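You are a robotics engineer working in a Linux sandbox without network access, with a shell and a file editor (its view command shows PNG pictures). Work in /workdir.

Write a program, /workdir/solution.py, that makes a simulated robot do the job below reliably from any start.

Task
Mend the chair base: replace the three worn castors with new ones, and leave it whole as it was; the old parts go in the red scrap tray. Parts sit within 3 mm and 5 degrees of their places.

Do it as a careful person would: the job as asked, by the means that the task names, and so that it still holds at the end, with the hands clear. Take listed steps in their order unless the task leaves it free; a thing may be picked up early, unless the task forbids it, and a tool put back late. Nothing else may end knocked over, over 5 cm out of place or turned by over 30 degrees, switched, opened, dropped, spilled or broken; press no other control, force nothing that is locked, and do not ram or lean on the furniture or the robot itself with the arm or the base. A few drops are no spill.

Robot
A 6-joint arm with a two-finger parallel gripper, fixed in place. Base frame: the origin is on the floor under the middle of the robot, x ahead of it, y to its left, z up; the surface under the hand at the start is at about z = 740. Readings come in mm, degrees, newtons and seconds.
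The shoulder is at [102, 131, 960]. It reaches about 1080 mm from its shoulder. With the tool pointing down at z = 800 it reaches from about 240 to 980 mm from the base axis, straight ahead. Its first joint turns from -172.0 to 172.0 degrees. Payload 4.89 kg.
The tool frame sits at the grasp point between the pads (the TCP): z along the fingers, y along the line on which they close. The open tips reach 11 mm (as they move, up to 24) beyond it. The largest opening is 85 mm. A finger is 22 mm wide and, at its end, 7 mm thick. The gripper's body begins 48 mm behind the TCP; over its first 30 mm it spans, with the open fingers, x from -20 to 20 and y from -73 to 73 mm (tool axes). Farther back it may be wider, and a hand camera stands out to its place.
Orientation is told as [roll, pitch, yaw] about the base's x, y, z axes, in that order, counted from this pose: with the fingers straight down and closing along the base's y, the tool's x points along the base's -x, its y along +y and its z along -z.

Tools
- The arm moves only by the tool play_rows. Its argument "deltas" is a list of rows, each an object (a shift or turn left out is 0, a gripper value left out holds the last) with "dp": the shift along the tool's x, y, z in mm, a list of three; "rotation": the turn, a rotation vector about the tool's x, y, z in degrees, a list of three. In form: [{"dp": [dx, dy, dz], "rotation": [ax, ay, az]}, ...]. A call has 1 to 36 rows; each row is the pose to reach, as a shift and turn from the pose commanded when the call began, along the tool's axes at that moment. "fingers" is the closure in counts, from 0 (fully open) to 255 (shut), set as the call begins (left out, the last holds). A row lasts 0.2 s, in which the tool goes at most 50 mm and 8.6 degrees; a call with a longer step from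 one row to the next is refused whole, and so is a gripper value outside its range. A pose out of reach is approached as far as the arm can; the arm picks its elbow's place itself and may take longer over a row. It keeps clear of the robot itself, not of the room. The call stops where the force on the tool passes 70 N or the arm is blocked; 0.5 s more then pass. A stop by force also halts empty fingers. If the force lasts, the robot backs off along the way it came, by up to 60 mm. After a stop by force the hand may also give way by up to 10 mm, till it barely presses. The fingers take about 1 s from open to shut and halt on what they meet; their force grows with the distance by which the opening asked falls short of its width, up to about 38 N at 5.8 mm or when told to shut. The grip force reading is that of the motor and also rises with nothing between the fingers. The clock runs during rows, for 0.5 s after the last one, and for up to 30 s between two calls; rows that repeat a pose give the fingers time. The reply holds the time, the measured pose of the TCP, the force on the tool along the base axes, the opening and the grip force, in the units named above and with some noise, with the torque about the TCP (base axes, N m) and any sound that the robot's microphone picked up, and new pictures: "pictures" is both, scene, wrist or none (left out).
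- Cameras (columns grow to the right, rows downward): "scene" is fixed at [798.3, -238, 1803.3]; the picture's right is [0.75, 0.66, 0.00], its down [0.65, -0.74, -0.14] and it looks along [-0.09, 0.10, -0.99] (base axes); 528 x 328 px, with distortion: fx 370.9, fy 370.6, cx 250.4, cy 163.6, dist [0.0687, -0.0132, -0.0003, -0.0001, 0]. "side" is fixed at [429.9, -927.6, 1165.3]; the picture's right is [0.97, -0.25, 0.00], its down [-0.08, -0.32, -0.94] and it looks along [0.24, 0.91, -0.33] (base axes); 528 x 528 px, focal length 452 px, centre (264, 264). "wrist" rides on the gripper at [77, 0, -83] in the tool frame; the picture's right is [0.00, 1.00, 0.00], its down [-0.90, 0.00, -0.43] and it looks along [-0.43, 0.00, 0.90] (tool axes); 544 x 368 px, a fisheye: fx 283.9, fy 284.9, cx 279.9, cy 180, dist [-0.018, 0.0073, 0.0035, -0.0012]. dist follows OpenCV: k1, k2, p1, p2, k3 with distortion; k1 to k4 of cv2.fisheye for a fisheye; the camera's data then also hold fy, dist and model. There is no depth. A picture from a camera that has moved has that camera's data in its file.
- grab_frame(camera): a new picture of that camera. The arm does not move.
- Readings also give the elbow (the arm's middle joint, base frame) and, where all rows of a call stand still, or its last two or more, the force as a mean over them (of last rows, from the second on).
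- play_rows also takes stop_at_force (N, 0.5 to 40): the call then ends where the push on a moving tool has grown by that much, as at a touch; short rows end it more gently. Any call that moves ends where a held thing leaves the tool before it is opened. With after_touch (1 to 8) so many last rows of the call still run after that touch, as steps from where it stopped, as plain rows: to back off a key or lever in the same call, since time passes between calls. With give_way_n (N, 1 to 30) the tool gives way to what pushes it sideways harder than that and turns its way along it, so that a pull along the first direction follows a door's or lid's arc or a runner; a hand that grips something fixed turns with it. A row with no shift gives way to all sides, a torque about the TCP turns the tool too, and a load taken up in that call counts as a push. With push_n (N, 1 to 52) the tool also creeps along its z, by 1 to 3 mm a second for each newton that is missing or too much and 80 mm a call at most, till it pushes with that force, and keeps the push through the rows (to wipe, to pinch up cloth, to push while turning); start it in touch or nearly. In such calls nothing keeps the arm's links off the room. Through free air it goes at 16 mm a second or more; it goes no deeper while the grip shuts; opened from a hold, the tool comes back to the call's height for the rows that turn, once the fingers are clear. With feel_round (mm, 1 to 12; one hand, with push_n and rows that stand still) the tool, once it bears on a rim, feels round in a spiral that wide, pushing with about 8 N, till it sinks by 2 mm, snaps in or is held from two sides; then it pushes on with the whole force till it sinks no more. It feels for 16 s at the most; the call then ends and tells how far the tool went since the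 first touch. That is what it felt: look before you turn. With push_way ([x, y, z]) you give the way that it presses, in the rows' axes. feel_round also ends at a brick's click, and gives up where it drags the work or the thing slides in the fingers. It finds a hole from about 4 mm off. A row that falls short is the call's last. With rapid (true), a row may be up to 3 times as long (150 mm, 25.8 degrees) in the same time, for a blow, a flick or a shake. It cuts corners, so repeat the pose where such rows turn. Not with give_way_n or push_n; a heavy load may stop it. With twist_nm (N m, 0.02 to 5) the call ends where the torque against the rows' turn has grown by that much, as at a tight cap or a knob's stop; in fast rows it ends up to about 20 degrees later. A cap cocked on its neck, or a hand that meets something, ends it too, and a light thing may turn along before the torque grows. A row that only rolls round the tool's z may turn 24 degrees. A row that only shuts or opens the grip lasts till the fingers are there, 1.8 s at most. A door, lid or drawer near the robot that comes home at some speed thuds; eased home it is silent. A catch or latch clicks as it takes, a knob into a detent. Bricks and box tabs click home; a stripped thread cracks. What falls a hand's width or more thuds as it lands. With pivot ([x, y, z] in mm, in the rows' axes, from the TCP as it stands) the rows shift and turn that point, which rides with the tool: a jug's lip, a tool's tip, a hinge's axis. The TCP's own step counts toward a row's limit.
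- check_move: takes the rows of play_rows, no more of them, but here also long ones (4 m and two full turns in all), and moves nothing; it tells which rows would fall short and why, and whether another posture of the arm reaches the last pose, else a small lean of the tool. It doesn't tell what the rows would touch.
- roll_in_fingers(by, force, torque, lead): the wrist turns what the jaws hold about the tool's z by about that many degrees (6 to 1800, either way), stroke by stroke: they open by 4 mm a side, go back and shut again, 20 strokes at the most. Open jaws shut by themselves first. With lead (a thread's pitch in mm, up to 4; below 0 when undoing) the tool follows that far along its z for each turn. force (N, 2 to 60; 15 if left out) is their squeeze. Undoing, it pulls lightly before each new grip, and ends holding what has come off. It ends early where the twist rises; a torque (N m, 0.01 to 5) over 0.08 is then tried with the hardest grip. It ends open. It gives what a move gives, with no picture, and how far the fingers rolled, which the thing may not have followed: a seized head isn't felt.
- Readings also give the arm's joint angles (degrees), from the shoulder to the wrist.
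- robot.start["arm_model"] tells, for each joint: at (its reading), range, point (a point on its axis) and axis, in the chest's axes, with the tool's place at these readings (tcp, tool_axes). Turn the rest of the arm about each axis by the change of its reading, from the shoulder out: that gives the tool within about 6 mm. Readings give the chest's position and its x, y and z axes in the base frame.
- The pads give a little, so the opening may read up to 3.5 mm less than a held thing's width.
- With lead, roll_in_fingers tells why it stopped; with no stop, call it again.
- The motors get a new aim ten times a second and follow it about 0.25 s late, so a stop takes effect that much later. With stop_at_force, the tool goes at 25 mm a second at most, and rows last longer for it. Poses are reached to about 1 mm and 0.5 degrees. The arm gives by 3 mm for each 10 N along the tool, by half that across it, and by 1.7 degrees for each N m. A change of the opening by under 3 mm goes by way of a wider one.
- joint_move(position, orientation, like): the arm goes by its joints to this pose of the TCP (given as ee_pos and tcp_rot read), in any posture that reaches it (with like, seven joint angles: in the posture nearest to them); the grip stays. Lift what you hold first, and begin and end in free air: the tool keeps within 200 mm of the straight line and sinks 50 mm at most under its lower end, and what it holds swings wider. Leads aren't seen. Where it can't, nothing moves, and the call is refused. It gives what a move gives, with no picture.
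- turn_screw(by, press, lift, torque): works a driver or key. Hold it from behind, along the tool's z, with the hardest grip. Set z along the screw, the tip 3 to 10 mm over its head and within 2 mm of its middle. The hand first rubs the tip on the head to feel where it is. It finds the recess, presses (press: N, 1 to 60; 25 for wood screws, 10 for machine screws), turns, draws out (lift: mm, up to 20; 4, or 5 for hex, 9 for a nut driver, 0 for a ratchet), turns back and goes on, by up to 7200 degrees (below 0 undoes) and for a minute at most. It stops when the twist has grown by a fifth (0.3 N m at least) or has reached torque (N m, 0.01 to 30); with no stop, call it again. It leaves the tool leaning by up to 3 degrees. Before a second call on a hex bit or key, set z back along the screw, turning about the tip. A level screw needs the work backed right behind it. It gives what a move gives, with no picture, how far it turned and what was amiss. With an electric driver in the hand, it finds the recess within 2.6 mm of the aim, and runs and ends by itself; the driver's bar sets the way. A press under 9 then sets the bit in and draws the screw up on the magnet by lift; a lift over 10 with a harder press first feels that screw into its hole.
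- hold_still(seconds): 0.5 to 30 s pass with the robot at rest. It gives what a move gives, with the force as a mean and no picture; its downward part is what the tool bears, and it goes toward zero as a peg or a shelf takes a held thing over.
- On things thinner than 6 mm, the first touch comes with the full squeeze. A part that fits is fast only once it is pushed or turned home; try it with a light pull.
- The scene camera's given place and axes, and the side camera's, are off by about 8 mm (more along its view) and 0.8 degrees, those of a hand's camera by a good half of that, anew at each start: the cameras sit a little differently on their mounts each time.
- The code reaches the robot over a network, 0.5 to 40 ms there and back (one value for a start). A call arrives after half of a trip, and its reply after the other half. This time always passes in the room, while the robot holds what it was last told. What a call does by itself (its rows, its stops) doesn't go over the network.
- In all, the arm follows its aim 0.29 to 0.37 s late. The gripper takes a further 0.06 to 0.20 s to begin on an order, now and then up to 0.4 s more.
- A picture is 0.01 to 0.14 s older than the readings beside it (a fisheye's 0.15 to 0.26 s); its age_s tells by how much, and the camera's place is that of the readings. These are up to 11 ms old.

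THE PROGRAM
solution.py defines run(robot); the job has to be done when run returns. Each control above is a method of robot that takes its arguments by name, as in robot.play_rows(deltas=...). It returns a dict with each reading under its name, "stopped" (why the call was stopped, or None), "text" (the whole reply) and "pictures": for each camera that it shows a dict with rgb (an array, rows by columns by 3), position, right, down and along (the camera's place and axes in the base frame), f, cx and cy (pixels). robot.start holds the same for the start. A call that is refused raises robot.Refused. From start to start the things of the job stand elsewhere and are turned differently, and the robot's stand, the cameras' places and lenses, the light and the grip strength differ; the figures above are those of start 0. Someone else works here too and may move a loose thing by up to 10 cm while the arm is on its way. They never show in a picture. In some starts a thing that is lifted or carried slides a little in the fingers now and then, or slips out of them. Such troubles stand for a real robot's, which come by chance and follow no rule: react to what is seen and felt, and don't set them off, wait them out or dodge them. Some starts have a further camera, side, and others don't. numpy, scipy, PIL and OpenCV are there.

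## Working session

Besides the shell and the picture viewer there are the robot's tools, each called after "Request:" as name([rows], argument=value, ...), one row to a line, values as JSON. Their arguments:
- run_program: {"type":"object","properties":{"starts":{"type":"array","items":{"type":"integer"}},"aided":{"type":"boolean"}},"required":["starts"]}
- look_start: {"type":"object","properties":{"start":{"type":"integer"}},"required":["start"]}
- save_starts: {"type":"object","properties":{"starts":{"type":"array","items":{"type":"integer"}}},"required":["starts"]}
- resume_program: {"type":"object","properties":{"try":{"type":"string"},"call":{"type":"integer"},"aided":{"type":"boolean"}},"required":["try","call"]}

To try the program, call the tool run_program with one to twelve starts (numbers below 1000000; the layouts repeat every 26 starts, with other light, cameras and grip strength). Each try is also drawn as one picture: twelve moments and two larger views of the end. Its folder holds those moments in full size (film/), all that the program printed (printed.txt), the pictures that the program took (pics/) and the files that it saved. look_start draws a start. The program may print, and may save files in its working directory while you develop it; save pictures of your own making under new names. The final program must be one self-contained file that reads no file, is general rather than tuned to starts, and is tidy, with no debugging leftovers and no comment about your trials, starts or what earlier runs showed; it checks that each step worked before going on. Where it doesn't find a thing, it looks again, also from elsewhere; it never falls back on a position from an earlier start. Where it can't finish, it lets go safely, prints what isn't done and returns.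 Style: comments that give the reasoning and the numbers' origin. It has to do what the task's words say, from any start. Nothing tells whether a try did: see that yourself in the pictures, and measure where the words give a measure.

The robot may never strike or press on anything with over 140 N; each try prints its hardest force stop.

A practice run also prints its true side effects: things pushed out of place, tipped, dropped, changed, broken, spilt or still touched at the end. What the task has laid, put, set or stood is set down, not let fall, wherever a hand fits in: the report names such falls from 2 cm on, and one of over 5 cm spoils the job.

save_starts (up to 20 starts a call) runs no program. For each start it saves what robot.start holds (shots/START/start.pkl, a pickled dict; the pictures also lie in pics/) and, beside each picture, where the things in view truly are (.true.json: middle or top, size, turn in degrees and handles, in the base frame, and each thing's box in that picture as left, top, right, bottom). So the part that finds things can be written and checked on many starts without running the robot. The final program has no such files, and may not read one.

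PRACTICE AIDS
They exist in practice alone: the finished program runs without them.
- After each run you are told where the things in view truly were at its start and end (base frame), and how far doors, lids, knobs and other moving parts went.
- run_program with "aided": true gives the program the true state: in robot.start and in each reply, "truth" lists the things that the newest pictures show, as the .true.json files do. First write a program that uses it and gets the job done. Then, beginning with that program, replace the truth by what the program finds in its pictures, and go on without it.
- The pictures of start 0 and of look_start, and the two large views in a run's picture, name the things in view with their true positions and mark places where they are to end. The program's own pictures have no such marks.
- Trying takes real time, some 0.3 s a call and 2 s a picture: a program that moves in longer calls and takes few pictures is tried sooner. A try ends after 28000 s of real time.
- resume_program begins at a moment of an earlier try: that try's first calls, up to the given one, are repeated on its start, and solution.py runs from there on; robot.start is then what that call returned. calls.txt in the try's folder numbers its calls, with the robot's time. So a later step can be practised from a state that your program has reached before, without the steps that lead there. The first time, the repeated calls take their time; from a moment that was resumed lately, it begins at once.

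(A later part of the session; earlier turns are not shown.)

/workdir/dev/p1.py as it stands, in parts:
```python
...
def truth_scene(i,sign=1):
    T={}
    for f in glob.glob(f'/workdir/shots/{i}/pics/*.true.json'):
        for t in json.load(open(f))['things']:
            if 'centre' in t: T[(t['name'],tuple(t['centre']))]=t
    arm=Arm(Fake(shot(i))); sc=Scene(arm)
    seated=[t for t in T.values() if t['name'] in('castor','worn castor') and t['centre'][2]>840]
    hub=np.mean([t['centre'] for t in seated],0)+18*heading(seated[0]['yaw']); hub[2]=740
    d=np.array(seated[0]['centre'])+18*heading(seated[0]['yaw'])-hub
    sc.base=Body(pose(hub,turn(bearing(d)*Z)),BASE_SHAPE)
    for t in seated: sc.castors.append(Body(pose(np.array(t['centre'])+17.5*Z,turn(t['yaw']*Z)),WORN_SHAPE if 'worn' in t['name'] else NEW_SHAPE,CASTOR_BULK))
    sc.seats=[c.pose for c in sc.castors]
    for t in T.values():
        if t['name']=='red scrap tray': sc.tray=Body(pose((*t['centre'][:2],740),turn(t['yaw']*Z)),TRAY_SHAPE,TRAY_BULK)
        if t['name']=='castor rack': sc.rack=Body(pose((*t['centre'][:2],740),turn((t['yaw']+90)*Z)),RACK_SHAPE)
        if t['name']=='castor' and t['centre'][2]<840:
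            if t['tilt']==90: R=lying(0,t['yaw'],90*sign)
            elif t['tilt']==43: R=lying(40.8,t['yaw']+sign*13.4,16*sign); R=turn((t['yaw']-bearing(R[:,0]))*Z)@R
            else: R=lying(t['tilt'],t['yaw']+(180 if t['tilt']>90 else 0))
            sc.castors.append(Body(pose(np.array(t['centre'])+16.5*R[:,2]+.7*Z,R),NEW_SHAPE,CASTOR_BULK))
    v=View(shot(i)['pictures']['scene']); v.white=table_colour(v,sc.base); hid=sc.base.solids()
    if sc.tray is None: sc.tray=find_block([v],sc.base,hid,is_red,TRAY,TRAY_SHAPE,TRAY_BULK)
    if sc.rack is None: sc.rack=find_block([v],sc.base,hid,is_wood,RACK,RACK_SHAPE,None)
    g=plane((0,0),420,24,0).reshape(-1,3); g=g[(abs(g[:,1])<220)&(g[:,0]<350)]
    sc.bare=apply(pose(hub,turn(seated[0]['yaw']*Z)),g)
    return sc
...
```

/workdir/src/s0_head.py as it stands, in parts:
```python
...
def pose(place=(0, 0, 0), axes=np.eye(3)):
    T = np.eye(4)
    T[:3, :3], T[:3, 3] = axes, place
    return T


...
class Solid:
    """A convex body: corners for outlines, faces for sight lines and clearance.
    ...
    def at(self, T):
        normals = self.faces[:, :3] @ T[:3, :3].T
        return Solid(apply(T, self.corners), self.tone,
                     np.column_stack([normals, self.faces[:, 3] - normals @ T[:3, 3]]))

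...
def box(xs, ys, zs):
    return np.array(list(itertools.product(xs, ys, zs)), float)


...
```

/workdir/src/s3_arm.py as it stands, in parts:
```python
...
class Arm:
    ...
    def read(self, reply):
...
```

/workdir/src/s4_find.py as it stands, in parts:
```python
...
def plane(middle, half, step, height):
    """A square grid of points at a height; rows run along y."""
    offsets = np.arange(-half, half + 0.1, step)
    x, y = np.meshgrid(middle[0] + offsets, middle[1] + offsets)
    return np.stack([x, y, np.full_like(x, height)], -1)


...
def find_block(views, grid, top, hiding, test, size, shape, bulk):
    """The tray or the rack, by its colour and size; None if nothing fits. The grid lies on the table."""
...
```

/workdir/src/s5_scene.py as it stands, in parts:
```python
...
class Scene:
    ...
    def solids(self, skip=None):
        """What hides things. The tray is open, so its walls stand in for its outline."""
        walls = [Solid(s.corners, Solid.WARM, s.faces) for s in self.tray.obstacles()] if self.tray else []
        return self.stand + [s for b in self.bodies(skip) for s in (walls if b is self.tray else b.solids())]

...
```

```bash
cd /workdir/dev && export OMP_NUM_THREADS=1 OPENBLAS_NUM_THREADS=1 && python - <<'E'
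s=open('p1.py').read()
s=s.replace("hid=sc.base.solids()\n","hid=sc.base.solids(); gr=plane(hub,660,6,740); top=Solid(box([-350,350],[-500,500],[-900,900])).at(pose(hub))\n").replace("find_block([v],sc.base,hid","find_block([v],gr,top,hid")
open('p1.py','w').write(s)
E
(timeout 560 python p1.py 1 0 1 2 3 4 5 6 7 8 9 10 11 12 > l0 2>&1 &  timeout 560 python p1.py 1 13 14 15 16 17 18 19 20 21 22 23 24 25 > l1 2>&1; wait); cat l0 l1
```

```text
0
    tilt  42 r 165: c3.1 w54/74 lean 19>19 out1 tilt>42 g1.2 1.2s
1
    tilt  90 r 411: c1.6 w60/80 lean 30>60 out1 tilt>0 g0.7 7.4s
    tilt 146 r 105: c5.1 w11/31 lean 41>34 out3 tilt>71 g1.6 2.5s
2
    tilt  42 r 151: c2.8 w46/55 lean 52>10 out1 tilt>0 g0.7 5.9s
    tilt 146 r 287: c4.8 w46/66 lean 6>23 out1 tilt>117 g0.1 2.1s
    tilt 117 r 255: c1.4 w46/66 lean 57>60 out1 tilt>0 g0.1 0.4s
3
    tilt  71 r 142: c2.9 w46/66 lean 19>48 out1 tilt>42 g0.7 1.3s
4
5
    tilt 117 r 298: c2.6 w46/66 lean 7>39 out1 tilt>71 g0.1 10.5s
    tilt 146 r 273: c3.0 w46/66 lean 26>49 out1 tilt>71 g0.1 8.9s
    tilt 146 r 364: c2.9 w46/66 lean 16>59 out1 tilt>71 g0.1 1.9s
6
    tilt 146 r 378: c2.8 w46/66 lean 16>59 out1 tilt>71 g0.1 7.4s
    tilt  90 r 172: c4.8 w54/74 lean 15>15 out3 tilt>90 g1.2 2.0s
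    tilt  90 r 190: c1.6 w60/80 lean 40>50 out1 tilt>0 g0.7 0.9s
7
    tilt 146 r 237: c2.3 w46/66 lean 46>58 out1 tilt>42 g0.1 4.7s
    STUCK [(np.float64(117.0), array([786., 191., 766.]))]
8
    tilt 117 r 139: c3.6 w11/31 lean 12>34 out3 tilt>71 g1.6 7.0s
    tilt 146 r 318: c4.5 w46/66 lean 4>33 out1 tilt>117 g0.1 1.7s
    tilt 117 r 272: c1.4 w46/66 lean 57>60 out1 tilt>0 g0.1 0.4s
9
    tilt  90 r 283: c1.9 w60/69 lean 30>60 out1 tilt>0 g0.6 14.2s
    tilt  90 r 308: c4.3 w60/80 lean 0>0 out1 tilt>90 g0.6 7.9s
    tilt  90 r 190: c1.6 w60/80 lean 30>60 out1 tilt>0 g0.7 4.5s
    tilt 117 r 214: c5.9 w11/31 lean 45>45 out3 tilt>117 g1.6 1.6s
    tilt 117 r 259: c1.4 w46/66 lean 57>60 out1 tilt>0 g0.1 0.4s
10
    tilt 146 r 139: c4.6 w11/31 lean 41>34 out1 tilt>71 g1.6 8.3s
    tilt  90 r 242: c4.8 w54/74 lean 15>15 out2 tilt>90 g1.2 4.8s
    tilt  90 r 231: c1.8 w60/80 lean 40>50 out1 tilt>0 g0.7 4.5s
    STUCK [(np.float64(42.0), array([ 678., -223.,  775.]))]
11
    tilt 117 r 118: c4.0 w11/31 lean 12>34 out1 tilt>71 g1.6 4.5s
    STUCK [(np.float64(42.0), array([ 895., -365.,  775.]))]
12
    tilt  90 r 327: c3.9 w60/80 lean 0>0 out1 tilt>90 g0.6 2.1s
    tilt  90 r 358: c1.6 w60/80 lean 40>50 out1 tilt>0 g0.7 0.8s
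13
    tilt 146 r 118: c6.0 w11/20 lean 41>34 out3 tilt>71 g1.6 1.7s
14
    tilt  71 r 273: c1.6 w46/66 lean 9>38 out2 tilt>42 g0.1 8.7s
    tilt 117 r 148: c4.3 w11/20 lean 27>19 out3 tilt>71 g1.2 1.4s
15
    tilt 146 r 362: c2.6 w46/66 lean 26>49 out1 tilt>71 g0.1 1.6s
16
    tilt 117 r  99: c3.9 w11/31 lean 12>34 out1 tilt>71 g1.6 1.9s
17
    tilt 117 r 264: c5.0 w46/66 lean 43>43 out2 tilt>117 g0.3 2.4s
    tilt 117 r 350: c1.4 w46/66 lean 57>60 out1 tilt>0 g0.1 0.4s
18
    tilt 146 r 261: c2.5 w46/66 lean 26>49 out1 tilt>71 g0.1 2.0s
19
    tilt 146 r 298: c2.5 w46/66 lean 26>49 out1 tilt>71 g0.1 6.7s
    tilt  43 r 158: c2.6 w54/74 lean 17>32 out1 tilt>42 g1.2 1.1s
20
    tilt  90 r 297: c3.7 w54/74 lean 30>61 out1 tilt>42 g1.2 6.7s
    tilt  71 r 398: c5.1 w46/66 lean 9>38 out1 tilt>42 g0.7 1.4s
21
    tilt  42 r 159: c3.0 w54/74 lean 32>32 out1 tilt>42 g1.2 2.0s
22
    tilt 117 r 153: c3.6 w11/31 lean 27>19 out3 tilt>71 g1.2 1.6s
23
    tilt  43 r 148: c2.6 w54/74 lean 17>32 out1 tilt>42 g1.2 9.0s
    tilt 117 r 253: c3.6 w11/31 lean 12>34 out3 tilt>71 g1.6 7.4s
    tilt  90 r 197: c4.8 w54/74 lean 15>15 out3 tilt>90 g1.0 1.5s
    tilt  90 r 255: c2.1 w60/80 lean 30>60 out1 tilt>0 g0.7 2.1s
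24
    tilt 146 r 273: c3.5 w46/66 lean 16>59 out1 tilt>71 g0.1 7.3s
    tilt  90 r 388: c6.0 w60/80 lean 0>0 out1 tilt>90 g0.6 2.0s
    tilt  90 r 353: c5.9 w54/74 lean 30>62 out1 tilt>71 g1.2 1.9s
25
    tilt 146 r 205: c2.9 w46/66 lean 46>58 out1 tilt>42 g0.1 7.6s
    tilt 117 r  95: c4.4 w11/20 lean 31>24 out1 tilt>71 g1.6 1.4s
```

Request:
run_program(starts=[1,2,4,5,6,8], aided=true)

```text
start 1: the program ran to its end; ended at 213 s after 71 calls; force stops 0; side effects: none; picture: runs/014_start1/film.png
truly, at the start (base frame, mm): castor middle [437.0, -301.0, 762.0], turned 153.0 degrees; castor middle [387.0, -567.0, 763.0], turned -136.0 degrees; castor middle [749.0, -308.0, 862.0], turned -90.0 degrees; castor middle [749.0, -26.0, 862.0], turned -90.0 degrees; castor middle [600.0, -290.0, 778.0], turned 106.0 degrees; worn castor middle [315.0, -167.0, 862.0], turned -90.0 degrees; worn castor middle [481.0, -395.0, 862.0], turned -90.0 degrees; worn castor middle [481.0, 61.0, 862.0], turned -90.0 degrees; scrap tray top [589.0, 106.0, 744.0], turned 166.0 degrees; castor rack middle [322.0, -385.0, 754.0], turned -1.0 degrees
truly, at the end (base frame, mm): castor middle [437.0, -301.0, 762.0], turned 153.0 degrees; castor middle [387.0, -567.0, 763.0], turned -136.0 degrees; castor middle [749.0, -308.0, 862.0], turned -90.0 degrees; castor middle [749.0, -26.0, 862.0], turned -90.0 degrees; castor middle [579.0, -302.0, 773.0], turned 109.0 degrees; worn castor middle [315.0, -167.0, 862.0], turned -90.0 degrees; worn castor middle [481.0, -395.0, 862.0], turned -90.0 degrees; worn castor middle [702.0, -350.0, 763.0], turned 11.0 degrees; scrap tray top [589.0, 106.0, 744.0], turned 166.0 degrees
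Looking again: the tray was not found.
Looking again: the tray is no longer where it was.
Not done: 3 of the five sockets lack a sound castor that sits well.
Not done: 3 of the three worn castors are not in the scrap tray.
an', c.place, 'none' if p is None else 'c%.1f g%.1f w%d/%d lean %.0f>%.0f out%d tilt>%.0f' % (p.cost, p.grip.cost, p.grip.width, p.opening, _lean(c.pose @ p.grip.tool), _lean(p.target @ p.grip.tool), len(p.way_out), np.degrees(np.arccos(min(p.target[2, 2], 1)))))
                                                  ~~~~~~~~~~~~~~~~~~~~~~~~~~~~~~~~~~~~~~~~~~~~~~~~~~~~^~~~~~~~~~~~~~~~~~~~~~~~~~~~~~~~~~~~~~~~~~~~~~~~~~~~~~~~~~~~~~~~~~~~~~~~~~~~~~~~~~~~~~~~~~~~~~~~~~~~~~~~~~~~~~~~~~~~~~~~~~~~~~~~~~~~~~~~~~~~~~~~~~~~~~~~~~~~~~~~~~~~~~~~~~~
TypeError: %d format: a real number is required, not NoneType

start 2: the program ran to its end; ended at 551 s after 207 calls; force stops 0; side effects: none; picture: runs/014_start2/film.png
truly, at the start (base frame, mm): castor middle [653.0, -332.0, 762.0], turned 58.0 degrees; castor middle [764.0, -450.0, 762.0], turned -43.0 degrees; castor middle [949.0, -358.0, 862.0], turned -90.0 degrees; castor middle [949.0, -76.0, 862.0], turned -90.0 degrees; castor middle [752.0, -522.0, 778.0], turned 3.0 degrees; worn castor middle [515.0, -217.0, 862.0], turned -90.0 degrees; worn castor middle [681.0, -445.0, 862.0], turned -90.0 degrees; worn castor middle [681.0, 11.0, 862.0], turned -90.0 degrees; scrap tray top [639.0, 83.0, 744.0], turned 63.0 degrees
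truly, at the end (base frame, mm): castor middle [681.0, -445.0, 862.0], turned -90.0 degrees; castor middle [515.0, -217.0, 862.0], turned -90.0 degrees; castor middle [949.0, -358.0, 862.0], turned -90.0 degrees; castor middle [949.0, -76.0, 862.0], turned -90.0 degrees; castor middle [681.0, 11.0, 862.0], turned -90.0 degrees; worn castor middle [611.0, -7.0, 766.0], turned -72.0 degrees; worn castor middle [683.0, 143.0, 766.0], turned -94.0 degrees; worn castor middle [635.0, 85.0, 766.0], turned -27.0 degrees; scrap tray top [639.0, 83.0, 744.0], turned 63.0 degrees; castor rack middle [550.0, -460.0, 754.0], turned 0.0 degrees
Done: the base has five sound castors, and the three worn ones lie in the scrap tray.

start 4: the program ran to its end; ended at 277 s after 95 calls; force stops 0; side effects: none; picture: runs/014_start4/film.png
truly, at the start (base frame, mm): castor middle [644.0, -465.0, 762.0], turned -30.0 degrees; castor middle [545.0, -353.0, 762.0], turned 10.0 degrees; castor middle [849.0, -358.0, 862.0], turned -90.0 degrees; castor middle [849.0, -76.0, 862.0], turned -90.0 degrees; castor middle [563.0, -557.0, 762.0], turned -15.0 degrees; worn castor middle [415.0, -217.0, 862.0], turned -90.0 degrees; worn castor middle [581.0, -445.0, 862.0], turned -90.0 degrees; worn castor middle [581.0, 11.0, 862.0], turned -90.0 degrees; scrap tray top [610.0, 102.0, 744.0], turned 172.0 degrees; red scrap tray middle [610.0, 102.0, 765.0], turned 172.0 degrees
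truly, at the end (base frame, mm): castor middle [644.0, -465.0, 762.0], turned -30.0 degrees; castor middle [545.0, -353.0, 762.0], turned 10.0 degrees; castor middle [849.0, -358.0, 862.0], turned -90.0 degrees; castor middle [849.0, -76.0, 862.0], turned -90.0 degrees; castor middle [563.0, -557.0, 762.0], turned -15.0 degrees; worn castor middle [415.0, -217.0, 862.0], turned -90.0 degrees; worn castor middle [581.0, -445.0, 862.0], turned -90.0 degrees; worn castor middle [701.0, -401.0, 762.0], turned -60.0 degrees; scrap tray top [610.0, 102.0, 744.0], turned 172.0 degrees; castor rack middle [448.0, -460.0, 754.0], turned 0.0 degrees
Looking again: the tray was not found.
Looking again: the tray was not found.
Looking again: the tray is no longer where it was.
Not done: 3 of the five sockets lack a sound castor that sits well.
Not done: 3 of the three worn castors are not in the scrap tray.
an', c.place, 'none' if p is None else 'c%.1f g%.1f w%d/%d lean %.0f>%.0f out%d tilt>%.0f' % (p.cost, p.grip.cost, p.grip.width, p.opening, _lean(c.pose @ p.grip.tool), _lean(p.target @ p.grip.tool), len(p.way_out), np.degrees(np.arccos(min(p.target[2, 2], 1)))))
                                                  ~~~~~~~~~~~~~~~~~~~~~~~~~~~~~~~~~~~~~~~~~~~~~~~~~~~~^~~~~~~~~~~~~~~~~~~~~~~~~~~~~~~~~~~~~~~~~~~~~~~~~~~~~~~~~~~~~~~~~~~~~~~~~~~~~~~~~~~~~~~~~~~~~~~~~~~~~~~~~~~~~~~~~~~~~~~~~~~~~~~~~~~~~~~~~~~~~~~~~~~~~~~~~~~~~~~~~~~~~~~~~~~
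TypeError: %d format: a real number is required, not NoneType

start 5: the program ran to its end; ended at 685 s after 262 calls; force stops 0; side effects: none; picture: runs/014_start5/film.png
truly, at the start (base frame, mm): castor middle [703.0, -437.0, 778.0], turned -84.0 degrees; castor middle [542.0, -351.0, 773.0], turned -166.0 degrees; castor middle [849.0, -208.0, 862.0], turned -90.0 degrees; castor middle [849.0, 74.0, 862.0], turned -90.0 degrees; castor middle [709.0, -343.0, 778.0], turned -81.0 degrees; worn castor middle [415.0, -67.0, 862.0], turned -90.0 degrees; worn castor middle [581.0, -295.0, 862.0], turned -90.0 degrees; worn castor middle [581.0, 161.0, 862.0], turned -90.0 degrees; scrap tray top [567.0, 259.0, 744.0], turned 69.0 degrees; red scrap tray middle [567.0, 259.0, 765.0], turned 69.0 degrees
truly, at the end (base frame, mm): castor middle [581.0, 161.0, 862.0], turned -90.0 degrees; castor middle [415.0, -67.0, 862.0], turned -90.0 degrees; castor middle [849.0, -208.0, 862.0], turned -90.0 degrees; castor middle [849.0, 74.0, 862.0], turned -90.0 degrees; castor middle [581.0, -295.0, 862.0], turned -90.0 degrees; worn castor middle [594.0, 340.0, 766.0], turned -21.0 degrees; worn castor middle [572.0, 247.0, 766.0], turned -66.0 degrees; worn castor middle [532.0, 182.0, 766.0], turned -22.0 degrees; scrap tray top [567.0, 259.0, 744.0], turned 69.0 degrees; castor rack middle [450.0, -310.0, 754.0], turned 0.0 degrees
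Done: the base has five sound castors, and the three worn ones lie in the scrap tray.

start 6: the program ran to its end; ended at 1072 s after 381 calls; force stops 0; side effects: none; picture: runs/014_start6/film.png
truly, at the start (base frame, mm): castor middle [765.0, -390.0, 778.0], turned -119.0 degrees; castor middle [426.0, -197.0, 784.0], turned 179.0 degrees; castor middle [849.0, -158.0, 862.0], turned -90.0 degrees; castor middle [849.0, 124.0, 862.0], turned -90.0 degrees; castor middle [471.0, -77.0, 763.0], turned 109.0 degrees; worn castor middle [415.0, -17.0, 862.0], turned -90.0 degrees; worn castor middle [581.0, -245.0, 862.0], turned -90.0 degrees; worn castor middle [581.0, 211.0, 862.0], turned -90.0 degrees; scrap tray top [568.0, 264.0, 744.0], turned 44.0 degrees; red scrap tray middle [568.0, 264.0, 765.0], turned 44.0 degrees
truly, at the end (base frame, mm): castor middle [580.0, 211.0, 862.0], turned -88.0 degrees; castor middle [415.0, -17.0, 862.0], turned -90.0 degrees; castor middle [849.0, -158.0, 862.0], turned -90.0 degrees; castor middle [849.0, 124.0, 862.0], turned -90.0 degrees; castor middle [471.0, -77.0, 763.0], turned 109.0 degrees; worn castor middle [518.0, 212.0, 766.0], turned -23.0 degrees; worn castor middle [623.0, 306.0, 766.0], turned -91.0 degrees; worn castor middle [565.0, 268.0, 766.0], turned -46.0 degrees; scrap tray top [568.0, 264.0, 744.0], turned 44.0 degrees; castor rack middle [451.0, -230.0, 754.0], turned -6.0 degrees
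Looking again: no way was found to move a castor.
Looking again: no way was found to move a castor.
Looking again: no way was found to move a castor.
Looking again: no way was found to move a castor.
Looking again: no way was found to move a castor.
Looking again: no way was found to move a castor.
Looking again: no way was found to move a castor.
Looking again: no way was found to move a castor.
Looking again: no way was found to move a castor.
Looking again: no way was found to move a castor.
Looking again: no way was found to move a castor.
Looking again: no way was found to move a castor.
Looking again: no way was found to move a castor.
Looking again: no way was found to move a castor.
Looking again: no way was found to move a castor.
Not done: 1 of the five sockets lack a sound castor that sits well.

start 8: the program ran to its end; ended at 747 s after 284 calls; force stops 0; side effects: none; picture: runs/014_start8/film.png
truly, at the start (base frame, mm): castor middle [566.0, -123.0, 773.0], turned -46.0 degrees; castor middle [641.0, -497.0, 762.0], turned 174.0 degrees; castor middle [899.0, -308.0, 862.0], turned -90.0 degrees; castor middle [899.0, -26.0, 862.0], turned -90.0 degrees; castor middle [794.0, -486.0, 778.0], turned -8.0 degrees; worn castor middle [465.0, -167.0, 862.0], turned -90.0 degrees; worn castor middle [631.0, -395.0, 862.0], turned -90.0 degrees; worn castor middle [631.0, 61.0, 862.0], turned -90.0 degrees; scrap tray top [736.0, 107.0, 744.0], turned 33.0 degrees; castor rack middle [500.0, -410.0, 754.0], turned 0.0 degrees; red scrap tray middle [736.0, 107.0, 765.0], turned 33.0 degrees
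truly, at the end (base frame, mm): castor middle [631.0, 61.0, 862.0], turned -90.0 degrees; castor middle [631.0, -395.0, 862.0], turned -90.0 degrees; castor middle [899.0, -308.0, 862.0], turned -90.0 degrees; castor middle [899.0, -26.0, 862.0], turned -90.0 degrees; castor middle [465.0, -167.0, 862.0], turned -90.0 degrees; worn castor middle [736.0, 92.0, 766.0], turned 123.0 degrees; worn castor middle [788.0, 153.0, 766.0], turned 168.0 degrees; worn castor middle [656.0, 70.0, 766.0], turned -169.0 degrees; castor rack middle [500.0, -410.0, 754.0], turned 0.0 degrees
Looking again: a move was cut short: stopped in row 15: the force on the tool changed by as much as was asked; the commanded pose now lies on the row's line, as far along as the tool got.
Looking again: a move was cut short: stopped in row 16: the force on the tool changed by as much as was asked; the commanded pose now lies on the row's line, as far along as the tool got.
Done: the base has five sound castors, and the three worn ones lie in the scrap tray.
```

```bash
cd /workdir && cat > dev/tr.sh <<'E'
#!/bin/bash
for r in "$@"; do echo "== $r"; grep -v "stop: guard | heard None" /workdir/runs/$r/trace.txt | grep -v "heard pop" | cut -c1-230; done
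E
chmod +x dev/tr.sh; dev/tr.sh 014_start1 | head -40;  dev/tr.sh 014_start6 | head -75
```

```text
== 014_start1
[29 147s] take_stock TROUBLE the tray was not found
[40 181s] stock: base [ 555.1 -185.   740. ] mount [-5.2 -3.5  1. ] tray [586.4  95.5 740. ] top [ 251.  -598.7] [886.5  72.1] rack [ 323.  -384.6  740. ] bare 347
[40 181s]     new [ 437.6 -301.3  762.7] yaw 153.9 tilt 43.1 lean -16.6
[40 181s]     new [ 600.3 -289.6  779.1] yaw 104.9 tilt 146.6 lean -0.3
[40 181s]     new [ 387.  -567.3  763.5] yaw -137.5 tilt 90.8 lean -88.6
[40 181s]     seated ['N0.6/0.1', 'W1.1/0.2', 'W0.4/0.0', 'W0.3/0.2', 'N0.7/1.4']
[40 193s] plan [481.5  61.7 878.7] c0.6 g0.0 w46/66 lean 20>22 out1 tilt>42
[46 222s] taken worn c0.6 g0.0 w 46.1 lean 20
[48 228s] confirm_tray TROUBLE the tray is no longer where it was
[48 228s] deliver TROUBLE the tray is no longer where it was
[66 306s] stock: base [ 555.1 -185.   740. ] mount [-5.2 -3.5  1. ] tray [586.6  95.4 740. ] top [ 251.  -598.7] [886.5  72.1] rack [ 322.3 -384.8  740. ] bare 252
[66 306s]     new [ 436.7 -301.4  762.4] yaw 151.6 tilt 42.8 lean -15.0
[66 306s]     new [ 386.8 -567.4  763.5] yaw -137.7 tilt 90.7 lean -87.9
[66 306s]     new [ 600.6 -290.   779.4] yaw 105.5 tilt 145.5 lean -0.1
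[66 306s]     seated ['N1.0/0.3', 'W0.5/0.0', 'W0.5/0.2', 'N1.2/0.3']
[69 337s] let go [ 631.3 -279.8  841.5] yaw -51.0 tilt 16.2 lean -12.6
[71 340s] Traceback (most recent call last):
  File "solution.py", line 2057, in run
    try: _run(Recorder(robot))
         ~~~~^^^^^^^^^^^^^^^^^
  File "solution.py", line 1995, in run
    job.work()
    ~~~~~~~~^^
  File "solution.py", line 1959, in work
    if self.step():
       ~~~~~~~~~^^
  File "solution.py", line 1943, in step
    plan = self.plan_worn(castor, sum(c is not castor for c in worn)) if castor.worn else self.plan_new(castor)
           ~~~~~~~~~~~~~~^^^^^^^^^^^^^^^^^^^^^^^^^^^^^^^^^^^^^^^^^^^^
  File "solution.py", line 2033, in g
    if after: after(self, st, r, *a, **k)
              ~~~~~^^^^^^^^^^^^^^^^^^^^^^
  File "solution.py", line 2043, in _plan
    say('plan', c.place, 'none' if p is None else 'c%.1f g%.1f w%d/%d lean %.0f>%.0f out%d tilt>%.0f' % (p.cost, p.grip.cost, p.grip.width, p.opening, _lean(c.pose @ p.grip.tool), _lean(p.target @ p.grip.tool), len(p.way_out), np.
                                                  ~~~~~~~~~~~~~~~~~~~~~~~~~~~~~~~~~~~~~~~~~~~~~~~~~~~~^~~~~~~~~~~~~~~~~~~~~~~~~~~~~~~~~~~~~~~~~~~~~~~~~~~~~~~~~~~~~~~~~~~~~~~~~~~~~~~~~~~~~~~~~~~~~~~~~~~~~~~~~~~~~~~~~~~~~~~~~~~~~~~~
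TypeError: %d format: a real number is required, not NoneType

[71 340s] end, robot time 213.3 pictures 30
== 014_start6
[19 100s] stock: base [654.6 -34.6 739.8] mount [ 2.7 -0.5 -3.5] tray [567.6 264.  739.8] top [ 350.4 -451.3] [992.2 579.5] rack [ 450.2 -229.5  739.8] bare 484
[19 100s]     new [470.5 -77.3 762.7] yaw 108.9 tilt 89.3 lean 89.2
[19 100s]     new [ 765.  -390.4  778.2] yaw -118.9 tilt 145.5 lean 0.0
[19 100s]     new [ 425.5 -197.2  783.4] yaw 178.7 tilt 17.4 lean -0.2
[19 100s]     seated ['N0.5/0.0', 'W0.7/0.1', 'W0.5/0.0', 'W0.7/0.1', 'N0.8/0.0']
[19 122s] plan [580.  211.9 879.9] c0.6 g0.0 w46/66 lean 20>22 out1 tilt>42
[27 154s] taken worn c0.6 g0.0 w 46.0 lean 20
[32 171s] in hand: shift [ 1.4 -0.  -0.3] turn [0.  0.9 0. ] tip [ 2.2 -0.  -0.8] merit 0.70 [565.6 265.6 817.4] yaw -45.9 tilt 43.2 lean -0.1 | true d=[-0.4 -0.4  1.4] yaw -46.0 tilt 42
[38 190s] let go [564.6 267.5 767.2] yaw -46.1 tilt 42.6 lean 0.2
[43 203s] measured 2 [564.7 267.9 766.9] yaw -46.9 tilt 42.1 lean 0.5 | true d=[-0.3 -0.1  0.9] yaw -46.0 tilt 42
[43 211s] plan [414.4 -17.  879.6] c0.4 g0.1 w46/66 lean 20>22 out1 tilt>42
[50 236s] taken worn c0.4 g0.1 w 45.9 lean 20
[57 257s] in hand: shift [ 0.6 -0.  -0.5] turn [ 0.1 -0.1 -0.1] tip [ 0.5 -0.2 -0.4] merit 0.68 [517.7 212.  815.8] yaw -23.6 tilt 42.2 lean 0.2 | true d=[-0.3 -1.   1.8] yaw -23.0 tilt 42
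[64 279s] let go [517.5 211.6 767.5] yaw -23.6 tilt 42.2 lean 0.2
[68 287s] measured 2 [517.8 211.2 767.6] yaw -24.1 tilt 42.0 lean 0.4 | true d=[-0.2 -0.8  1.6] yaw -23.0 tilt 42
[68 294s] plan [ 580.5 -245.2  878.7] c0.3 g0.0 w46/66 lean 20>22 out1 tilt>42
[76 317s] taken worn c0.3 g0.0 w 46.1 lean 20
[81 334s] in hand: shift [ 0.4  0.5 -1. ] turn [-0.   1.   0.1] tip [ 1.3  0.6 -1.6] merit 0.63 [621.7 305.2 817.2] yaw -91.1 tilt 43.2 lean -0.1 | true d=[-0.3 -0.8  1.2] yaw -91.0 tilt 42
[87 351s] let go [623.  305.4 767.5] yaw -91.1 tilt 42.3 lean -0.2
[92 362s] measured 2 [622.6 305.7 767.1] yaw -91.3 tilt 41.0 lean -0.4 | true d=[-0.4 -0.3  1.1] yaw -91.0 tilt 42
[92 366s] plan [486.6 -71.8 762.9] none
[92 368s] plan [ 760.4 -398.8  764.2] c2.7 g0.1 w46/66 lean 15>59 out1 tilt>71
[92 369s] plan [ 430.6 -197.4  799.6] c0.2 g0.0 w46/66 lean 3>20 out1 tilt>0
[96 383s] measured 2 [ 425.7 -196.9  785.1] yaw 179.2 tilt 17.5 lean -0.0 | true d=[-0.3  0.1  1.1] yaw 179.0 tilt 18
[96 383s] plan [ 430.9 -197.   801.3] c0.2 g0.0 w46/66 lean 2>20 out2 tilt>0
[100 392s] confirmed [ 425.7 -196.6  784.9] yaw 178.6 tilt 17.9 lean 0.1 | true d=[-0.3  0.4  0.9] yaw 179.0 tilt 18
[105 404s] taken new c0.2 g0.0 w 46.0 lean 2
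[107 412s] in hand: shift [-1.6  0.9  1.1] turn [-0.2  0.5  0.2] tip [-1.2  1.2  0.8] merit 0.81 [414.  -14.6 912.2] yaw -90.3 tilt 0.6 lean -0.1 | true d=[-0.   0.4  0.2] yaw -90.0 tilt 0
[112 428s]    stop: guard | heard snap at [415.0, -18.0, 879.8] F [0.5, -0.1, 0.1] w 46.0
[114 430s] stays True [ 0.  -0.9 -4. ]
[116 435s] let go [414.6 -16.1 861.9] yaw -90.0 tilt 0.2 lean -0.1
[116 439s] plan [486.6 -71.8 762.9] none
[116 441s] plan [ 760.4 -398.8  764.2] c2.7 g0.1 w46/66 lean 15>59 out1 tilt>71
[123 457s] measured 2 [ 765.1 -389.7  779.2] yaw -119.5 tilt 146.0 lean -0.4 | true d=[0.1 0.3 1.2] yaw -119.0 tilt 146
[123 459s] plan [ 760.5 -398.   765.2] c2.7 g0.1 w46/66 lean 16>59 out1 tilt>71
[127 467s] confirmed [ 764.8 -389.7  779.1] yaw -120.4 tilt 146.1 lean -0.8 | true d=[-0.2  0.3  1.1] yaw -119.0 tilt 146
[132 478s] taken new c2.7 g0.1 w 45.9 lean 16
[135 489s] in hand: shift [0.5 0.3 0.5] turn [ 0.2 -0.7  0.2] tip [1.  0.4 0.2] merit 0.82 [ 679.  -351.   814.2] yaw 31.6 tilt 71.7 lean -0.4 | true d=[0.  0.  1.2] yaw 30.0 tilt 71
[140 504s] let go [ 680.  -351.6  764.6] yaw 30.9 tilt 70.9 lean -0.4
[140 509s] plan [486.6 -71.8 762.9] none
[140 509s] plan [ 666.  -359.5  770.1] c0.7 g0.1 w46/66 lean 21>50 out1 tilt>0
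[145 523s] measured 2 [ 679.2 -351.3  764.7] yaw 27.1 tilt 71.6 lean 0.7 | true d=[-0.8  0.7  0.7] yaw 29.0 tilt 71
[145 523s] plan [ 665.1 -359.2  770. ] c0.7 g0.1 w46/66 lean 22>50 out1 tilt>0
[149 532s] confirmed [ 679.6 -351.5  765. ] yaw 26.1 tilt 71.5 lean 1.1 | true d=[-0.4  0.5  1. ] yaw 29.0 tilt 71
[154 545s] taken new c0.7 g0.1 w 46.0 lean 22
[158 559s] in hand: shift [-0.1  0.4  0.6] turn [-0.2  1.   0.6] tip [ 0.3  1.  -0.3] merit 0.80 [580.9 211.9 911.8] yaw -90.4 tilt 1.2 lean -0.4 | true d=[-0.1 -0.1 -0.2] yaw -89.0 tilt 1
[163 576s]    stop: guard | heard snap at [580.3, 205.8, 884.2] F [-0.7, 0.1, -0.6] w 46.0
[165 579s] stays True [ 0.5 -1.5 -4.9]
[167 583s] let go [579.8 211.4 862.1] yaw -89.4 tilt 0.2 lean -0.1
[172 595s] measured 2 [470.2 -77.2 763.3] yaw 107.8 tilt 89.6 lean 88.9 | true d=[-0.8 -0.2  0.3] yaw 109.0 tilt 90
[172 599s] plan [486.4 -72.  763.4] none
[182 628s] stock: base [654.6 -34.6 739.8] mount [ 2.7 -0.5 -3.5] tray [567.5 264.1 739.8] top [ 350.4 -451.3] [992.2 579.5] rack [ 449.9 -229.6  739.8] bare 391
[182 628s]     new [470.4 -76.9 763. ] yaw 107.2 tilt 89.3 lean 88.0
[182 628s]     worn [563.9 267.8 768.7] yaw -42.8 tilt 41.6 lean -2.5
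[182 628s]     worn [515.9 212.8 768.7] yaw -23.4 tilt 36.6 lean 0.3
[182 628s]     worn [623.1 306.1 767.8] yaw -92.5 tilt 41.1 lean 0.5
[182 628s]     seated ['N0.9/0.5', 'N0.3/1.8', 'N0.6/0.9', 'N1.1/0.1']
[186 645s] measured 2 [470.  -77.  763.1] yaw 107.8 tilt 89.1 lean 88.9 | true d=[-1.  -0.   0.1] yaw 109.0 tilt 90
[186 651s] plan [486.2 -71.8 763.4] none
[196 682s] stock: base [654.6 -34.6 739.8] mount [ 2.7 -0.5 -3.5] tray [567.5 264.  739.8] top [ 350.4 -451.3] [992.2 579.5] rack [ 448.7 -229.5  739.8] bare 390
[196 682s]     new [470.3 -76.9 762.6] yaw 106.8 tilt 88.8 lean 88.0
[196 682s]     worn [563.5 267.8 768.7] yaw -42.0 tilt 40.8 lean -2.9
[196 682s]     worn [515.5 212.6 768.5] yaw -24.2 tilt 36.2 lean 0.3
[196 682s]     worn [623.  306.  767.7] yaw -92.1 tilt 41.7 lean 0.3
[196 682s]     seated ['N0.1/0.5', 'N0.4/1.7', 'N0.5/0.1', 'N1.4/0.1']
[200 692s] measured 2 [470.3 -77.2 763.3] yaw 109.2 tilt 90.2 lean 89.8 | true d=[-0.7 -0.2  0.3] yaw 109.0 tilt 90
[200 696s] plan [486.4 -71.6 763.3] none
[210 724s] stock: base [654.6 -34.6 739.8] mount [ 2.7 -0.5 -3.5] tray [567.3 264.1 739.8] top [ 350.4 -451.3] [992.2 579.5] rack [ 449.6 -229.5  739.8] bare 388
[210 724s]     new [470.1 -76.7 762.4] yaw 106.9 tilt 88.4 lean 87.7
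[210 724s]     worn [563.7 268.2 768. ] yaw -44.0 tilt 41.8 lean -2.1
[210 724s]     worn [515.9 213.2 767.5] yaw -24.2 tilt 36.8 lean 1.5
[210 724s]     worn [623.  306.4 767.5] yaw -92.5 tilt 40.8 lean 0.5
[210 724s]     seated ['N0.6/0.6', 'N0.7/1.5', 'N0.7/0.8', 'N0.7/0.1']
[214 738s] measured 2 [470.5 -76.9 762.9] yaw 107.8 tilt 89.4 lean 88.8 | true d=[-0.5  0.1 -0.1] yaw 109.0 tilt 90
```

```bash
cd /workdir && cut -c1-200 runs/014_start8/trace.txt | sed -n 30,140p
```

```text
[99 391s] measured 2 [ 641.3 -497.6  762.5] yaw 173.2 tilt 41.9 lean 0.5 | true d=[ 0.3 -0.6  0.5] yaw 174.0 tilt 42
[99 391s] plan [ 652.5 -498.7  775.2] c0.3 g0.0 w46/66 lean 12>30 out1 tilt>0
[103 398s] confirmed [ 641.3 -497.5  762.6] yaw 173.2 tilt 41.9 lean 0.4 | true d=[ 0.3 -0.5  0.6] yaw 174.0 tilt 42
[108 410s] taken new c0.3 g0.0 w 46.1 lean 12
[111 419s] in hand: shift [ 0.3  0.2 -0. ] turn [0.1 1.6 0. ] tip [ 1.4  0.2 -1.2] merit 0.72 [ 631.6 -395.7  913.1] yaw -89.9 tilt 1.6 lean -0.1 | true d=[-0.4 -0.7  1.1] yaw -90.0 tilt 0
[116 437s]    stop: None | heard snap at [631.2, -395.9, 879.5] F [-6.3, 2.2, 9.2] w 46.1
[123 446s] stays True [-3.2 -0.9 -5.7]
[125 451s] let go [ 630.9 -396.   862.2] yaw -90.0 tilt 0.0 lean -0.0
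[125 453s] plan [ 576.4 -133.7  765.2] c3.6 g1.6 w11/31 lean 12>34 out3 tilt>71
[125 455s] plan [ 804.3 -487.7  765.1] c4.7 g0.1 w46/66 lean 4>33 out1 tilt>117
[130 468s] measured 2 [ 566.3 -122.6  772.6] yaw -45.8 tilt 116.9 lean 0.3 | true d=[ 0.3  0.4 -0.4] yaw -46.0 tilt 117
[130 470s] plan [ 576.7 -133.7  764.9] c3.5 g1.6 w11/31 lean 12>34 out3 tilt>71
[133 478s] confirmed [ 566.3 -122.6  772.6] yaw -46.1 tilt 116.7 lean 0.2 | true d=[ 0.3  0.4 -0.4] yaw -46.0 tilt 117
[138 489s] taken new c3.5 g1.6 w 10.8 lean 11
[142 505s] in hand: shift [-0.5  0.   1.3] turn [0. 0. 0.] tip [-0.5  0.   1.3] merit 0.49 [517.9 -39.6 813.4] yaw 119.6 tilt 71.2 lean 0.1 | true d=[-0.1  0.4 -2.6] yaw 121.0 tilt 72
[145 514s]    stop: guard | heard None at [494.5, 1.3, 783.5] F [-0.2, -0.5, 0.3] w 10.8
[147 518s] let go [517.2 -38.7 762.2] yaw 119.7 tilt 71.0 lean 0.1
[147 520s] plan [ 804.3 -487.7  765.1] c4.8 g0.1 w46/66 lean 4>33 out1 tilt>117
[147 521s] plan [525.2 -52.6 767.7] c0.7 g0.1 w46/66 lean 21>50 out1 tilt>0
[151 532s] measured 2 [517.3 -38.4 764.1] yaw 119.0 tilt 70.5 lean 0.3 | true d=[ 0.3 -0.4  0.1] yaw 120.0 tilt 71
[151 532s] plan [525.3 -52.3 769.7] c0.7 g0.1 w46/66 lean 21>50 out1 tilt>0
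[155 540s] confirmed [517.2 -38.4 764.2] yaw 119.7 tilt 70.3 lean 0.1 | true d=[ 0.2 -0.4  0.2] yaw 120.0 tilt 71
[160 553s] taken new c0.7 g0.1 w 45.9 lean 20
[162 562s] in hand: shift [ 0.3 -0.3  5.9] turn [ 0.1 -3.2 -0.1] tip [-1.1 -0.4  9. ] merit 0.76 [631.2  67.4 908.5] yaw -90.1 tilt 3.0 lean 0.0 | true d=[ 0.2 -1.6  0.5] yaw -90.0 tilt 5
[167 579s]    stop: None | heard snap at [630.6, 50.5, 888.2] F [-1.8, 1.6, 12.4] w 45.9
[173 587s] stays True [ 0.6  0.1 -4.3]
[175 592s] let go [630.6  60.3 862.5] yaw -89.8 tilt 0.4 lean -0.0
[180 602s] measured 2 [ 793.9 -485.9  779.6] yaw -8.5 tilt 146.0 lean 0.1 | true d=[-0.1  0.1  1.6] yaw -8.0 tilt 146
[180 603s] plan [ 803.3 -487.3  765.5] c4.5 g0.1 w46/66 lean 4>33 out1 tilt>117
[185 615s] confirmed [ 794.  -486.1  779.6] yaw -8.8 tilt 145.6 lean -0.4 | true d=[ 0.  -0.1  1.6] yaw -8.0 tilt 146
[186 617s]    stop: guard | heard None at [803.2, -486.7, 778.0] F [-0.6, 0.0, 0.5] w 66.4
[188 621s] take TROUBLE a move was cut short: stopped in row 15: the force on the tool changed by as much as was asked; the commanded pose now lies on the row's line, as far along as the tool got
[199 649s] stock: base [ 705.5 -184.7  740.5] mount [-2.7  3.8 -3.4] tray [735.4 108.2 740.5] top [ 411.5 -592.7] [1032.5  424.3] rack [ 500.6 -409.6  740.5] bare 405
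[199 649s]     new [ 794.6 -486.3  778.6] yaw -8.5 tilt 145.4 lean 0.0
[199 649s]     worn [655.7  70.5 767.6] yaw -168.9 tilt 41.3 lean -0.3
[199 649s]     worn [735.9  93.  767.8] yaw 123.5 tilt 40.8 lean -0.2
[199 649s]     worn [787.2 153.2 768.3] yaw 168.9 tilt 43.2 lean -0.5
[199 649s]     seated ['N0.5/0.6', 'N0.6/0.2', 'N0.7/0.5', 'N0.5/0.1']
[203 659s] measured 2 [ 794.1 -486.1  779.2] yaw -8.6 tilt 146.4 lean 0.1 | true d=[ 0.1 -0.1  1.2] yaw -8.0 tilt 146
[203 661s] plan [ 803.4 -487.6  765.1] c5.2 g0.1 w46/66 lean 4>33 out1 tilt>117
[207 672s] confirmed [ 794.  -486.2  779.3] yaw -8.6 tilt 146.0 lean -0.1 | true d=[-0.  -0.2  1.3] yaw -8.0 tilt 146
[208 676s]    stop: guard | heard None at [802.3, -487.4, 778.1] F [-0.4, 1.1, 0.7] w 66.4
[210 681s] take TROUBLE a move was cut short: stopped in row 16: the force on the tool changed by as much as was asked; the commanded pose now lies on the row's line, as far along as the tool got
[223 708s] stock: base [ 705.5 -184.7  740.5] mount [-2.7  3.8 -3.4] tray [735.6 107.8 740.5] top [ 411.5 -592.7] [1032.5  424.3] rack [ 500.7 -409.5  740.5] bare 403
[223 708s]     new [ 794.8 -486.3  779.2] yaw -8.3 tilt 145.8 lean -0.1
[223 708s]     worn [655.8  70.6 767.2] yaw -167.7 tilt 41.7 lean -1.4
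[223 708s]     worn [736.   92.7 768. ] yaw 123.9 tilt 42.0 lean -0.2
[223 708s]     worn [787.4 152.7 768.4] yaw 168.9 tilt 42.4 lean -0.4
[223 708s]     seated ['N0.1/0.1', 'N0.5/0.3', 'N0.6/0.2', 'N0.5/0.1']
[227 719s] measured 2 [ 794.1 -486.2  779.3] yaw -8.2 tilt 146.3 lean 0.2 | true d=[ 0.1 -0.2  1.3] yaw -8.0 tilt 146
[227 721s] plan [ 803.4 -487.6  765.1] c5.7 g1.6 w11/31 lean 4>33 out1 tilt>117
[230 730s] confirmed [ 794.  -486.2  779.3] yaw -8.2 tilt 146.2 lean 0.1 | true d=[-0.  -0.2  1.3] yaw -8.0 tilt 146
[236 741s] taken new c5.7 g1.6 w 10.7 lean 4
[240 757s] in hand: shift [-0.1 -1.2 -1.1] turn [-0.2 -0.6 -0.3] tip [ 0.5 -1.4 -1.2] merit 0.92 [500.9 -21.  826.1] yaw 91.0 tilt 117.7 lean 0.5 | true d=[ 0.9 -1.   2.1] yaw 90.0 tilt 118
[244 766s]    stop: guard | heard None at [501.9, -47.4, 817.0] F [0.3, -0.5, 1.5] w 10.7
[246 769s] let go [502.4 -20.1 774.6] yaw 91.0 tilt 117.2 lean 0.5
[250 777s] measured 2 [501.6 -19.4 773. ] yaw 91.6 tilt 117.1 lean 0.6 | true d=[-0.4 -0.4  0. ] yaw 90.0 tilt 117
[250 778s] plan [501.6  -4.3 765.3] c1.5 g0.1 w46/66 lean 57>60 out1 tilt>0
[254 786s] confirmed [501.8 -19.6 773.3] yaw 90.4 tilt 117.0 lean 0.0 | true d=[-0.2 -0.6  0.3] yaw 90.0 tilt 117
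[259 796s] taken new c1.5 g0.1 w 46.0 lean 57
[261 805s] in hand: shift [-0.9 -0.2 -1. ] turn [-0.   1.9 -0.4] tip [-0.5 -0.5 -2.9] merit 0.81 [ 465.5 -166.2  914.1] yaw -90.3 tilt 2.3 lean 0.5 | true d=[ 0.5 -1.2  1.1] yaw -90.0 tilt 1
[266 818s]    stop: guard | heard None at [465.3, -171.4, 903.9] F [-0.1, 0.1, -1.5] w 46.0
[267 828s]    FEEL ['mean force: [0.87, -3.71, 2.19]', 'the tool went since the first touch: [0.3, 0.6, -1.5]', 'heard: snap', 'stopped in row 5: it sank and bears again, or is held from two sides; th
[267 828s]    stop: stopped in row 5: it sank and bears again, or is held from two sides; the commanded pose is now the measured one | heard snap at [465.2, -172.7, 881.8] F [0.1, -0.4, 1.0] w 46.0
[270 833s] stays True [-0.4 -0.3 -5.2]
[272 838s] let go [ 465.3 -168.2  862.7] yaw -90.1 tilt 0.3 lean 0.0
[284 879s] stock: base [ 705.5 -184.7  740.5] mount [-2.7  3.8 -3.4] tray [735.8 106.9 740.5] top [ 411.5 -592.7] [1032.5  424.3] rack [ 500.2 -409.2  740.5] bare 388
[284 879s]     worn [656.4  70.4 767.7] yaw -169.2 tilt 40.0 lean -0.9
[284 879s]     worn [736.6  91.5 767. ] yaw 124.9 tilt 38.4 lean -1.4
[284 879s]     worn [787.5 152.9 768.2] yaw 169.0 tilt 41.2 lean -1.2
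[284 879s]     seated ['N0.8/0.2', 'N0.2/0.1', 'N0.4/0.4', 'N0.7/0.1', 'N0.6/0.0']
[284 879s] end, robot time 747.2 pictures 67
```

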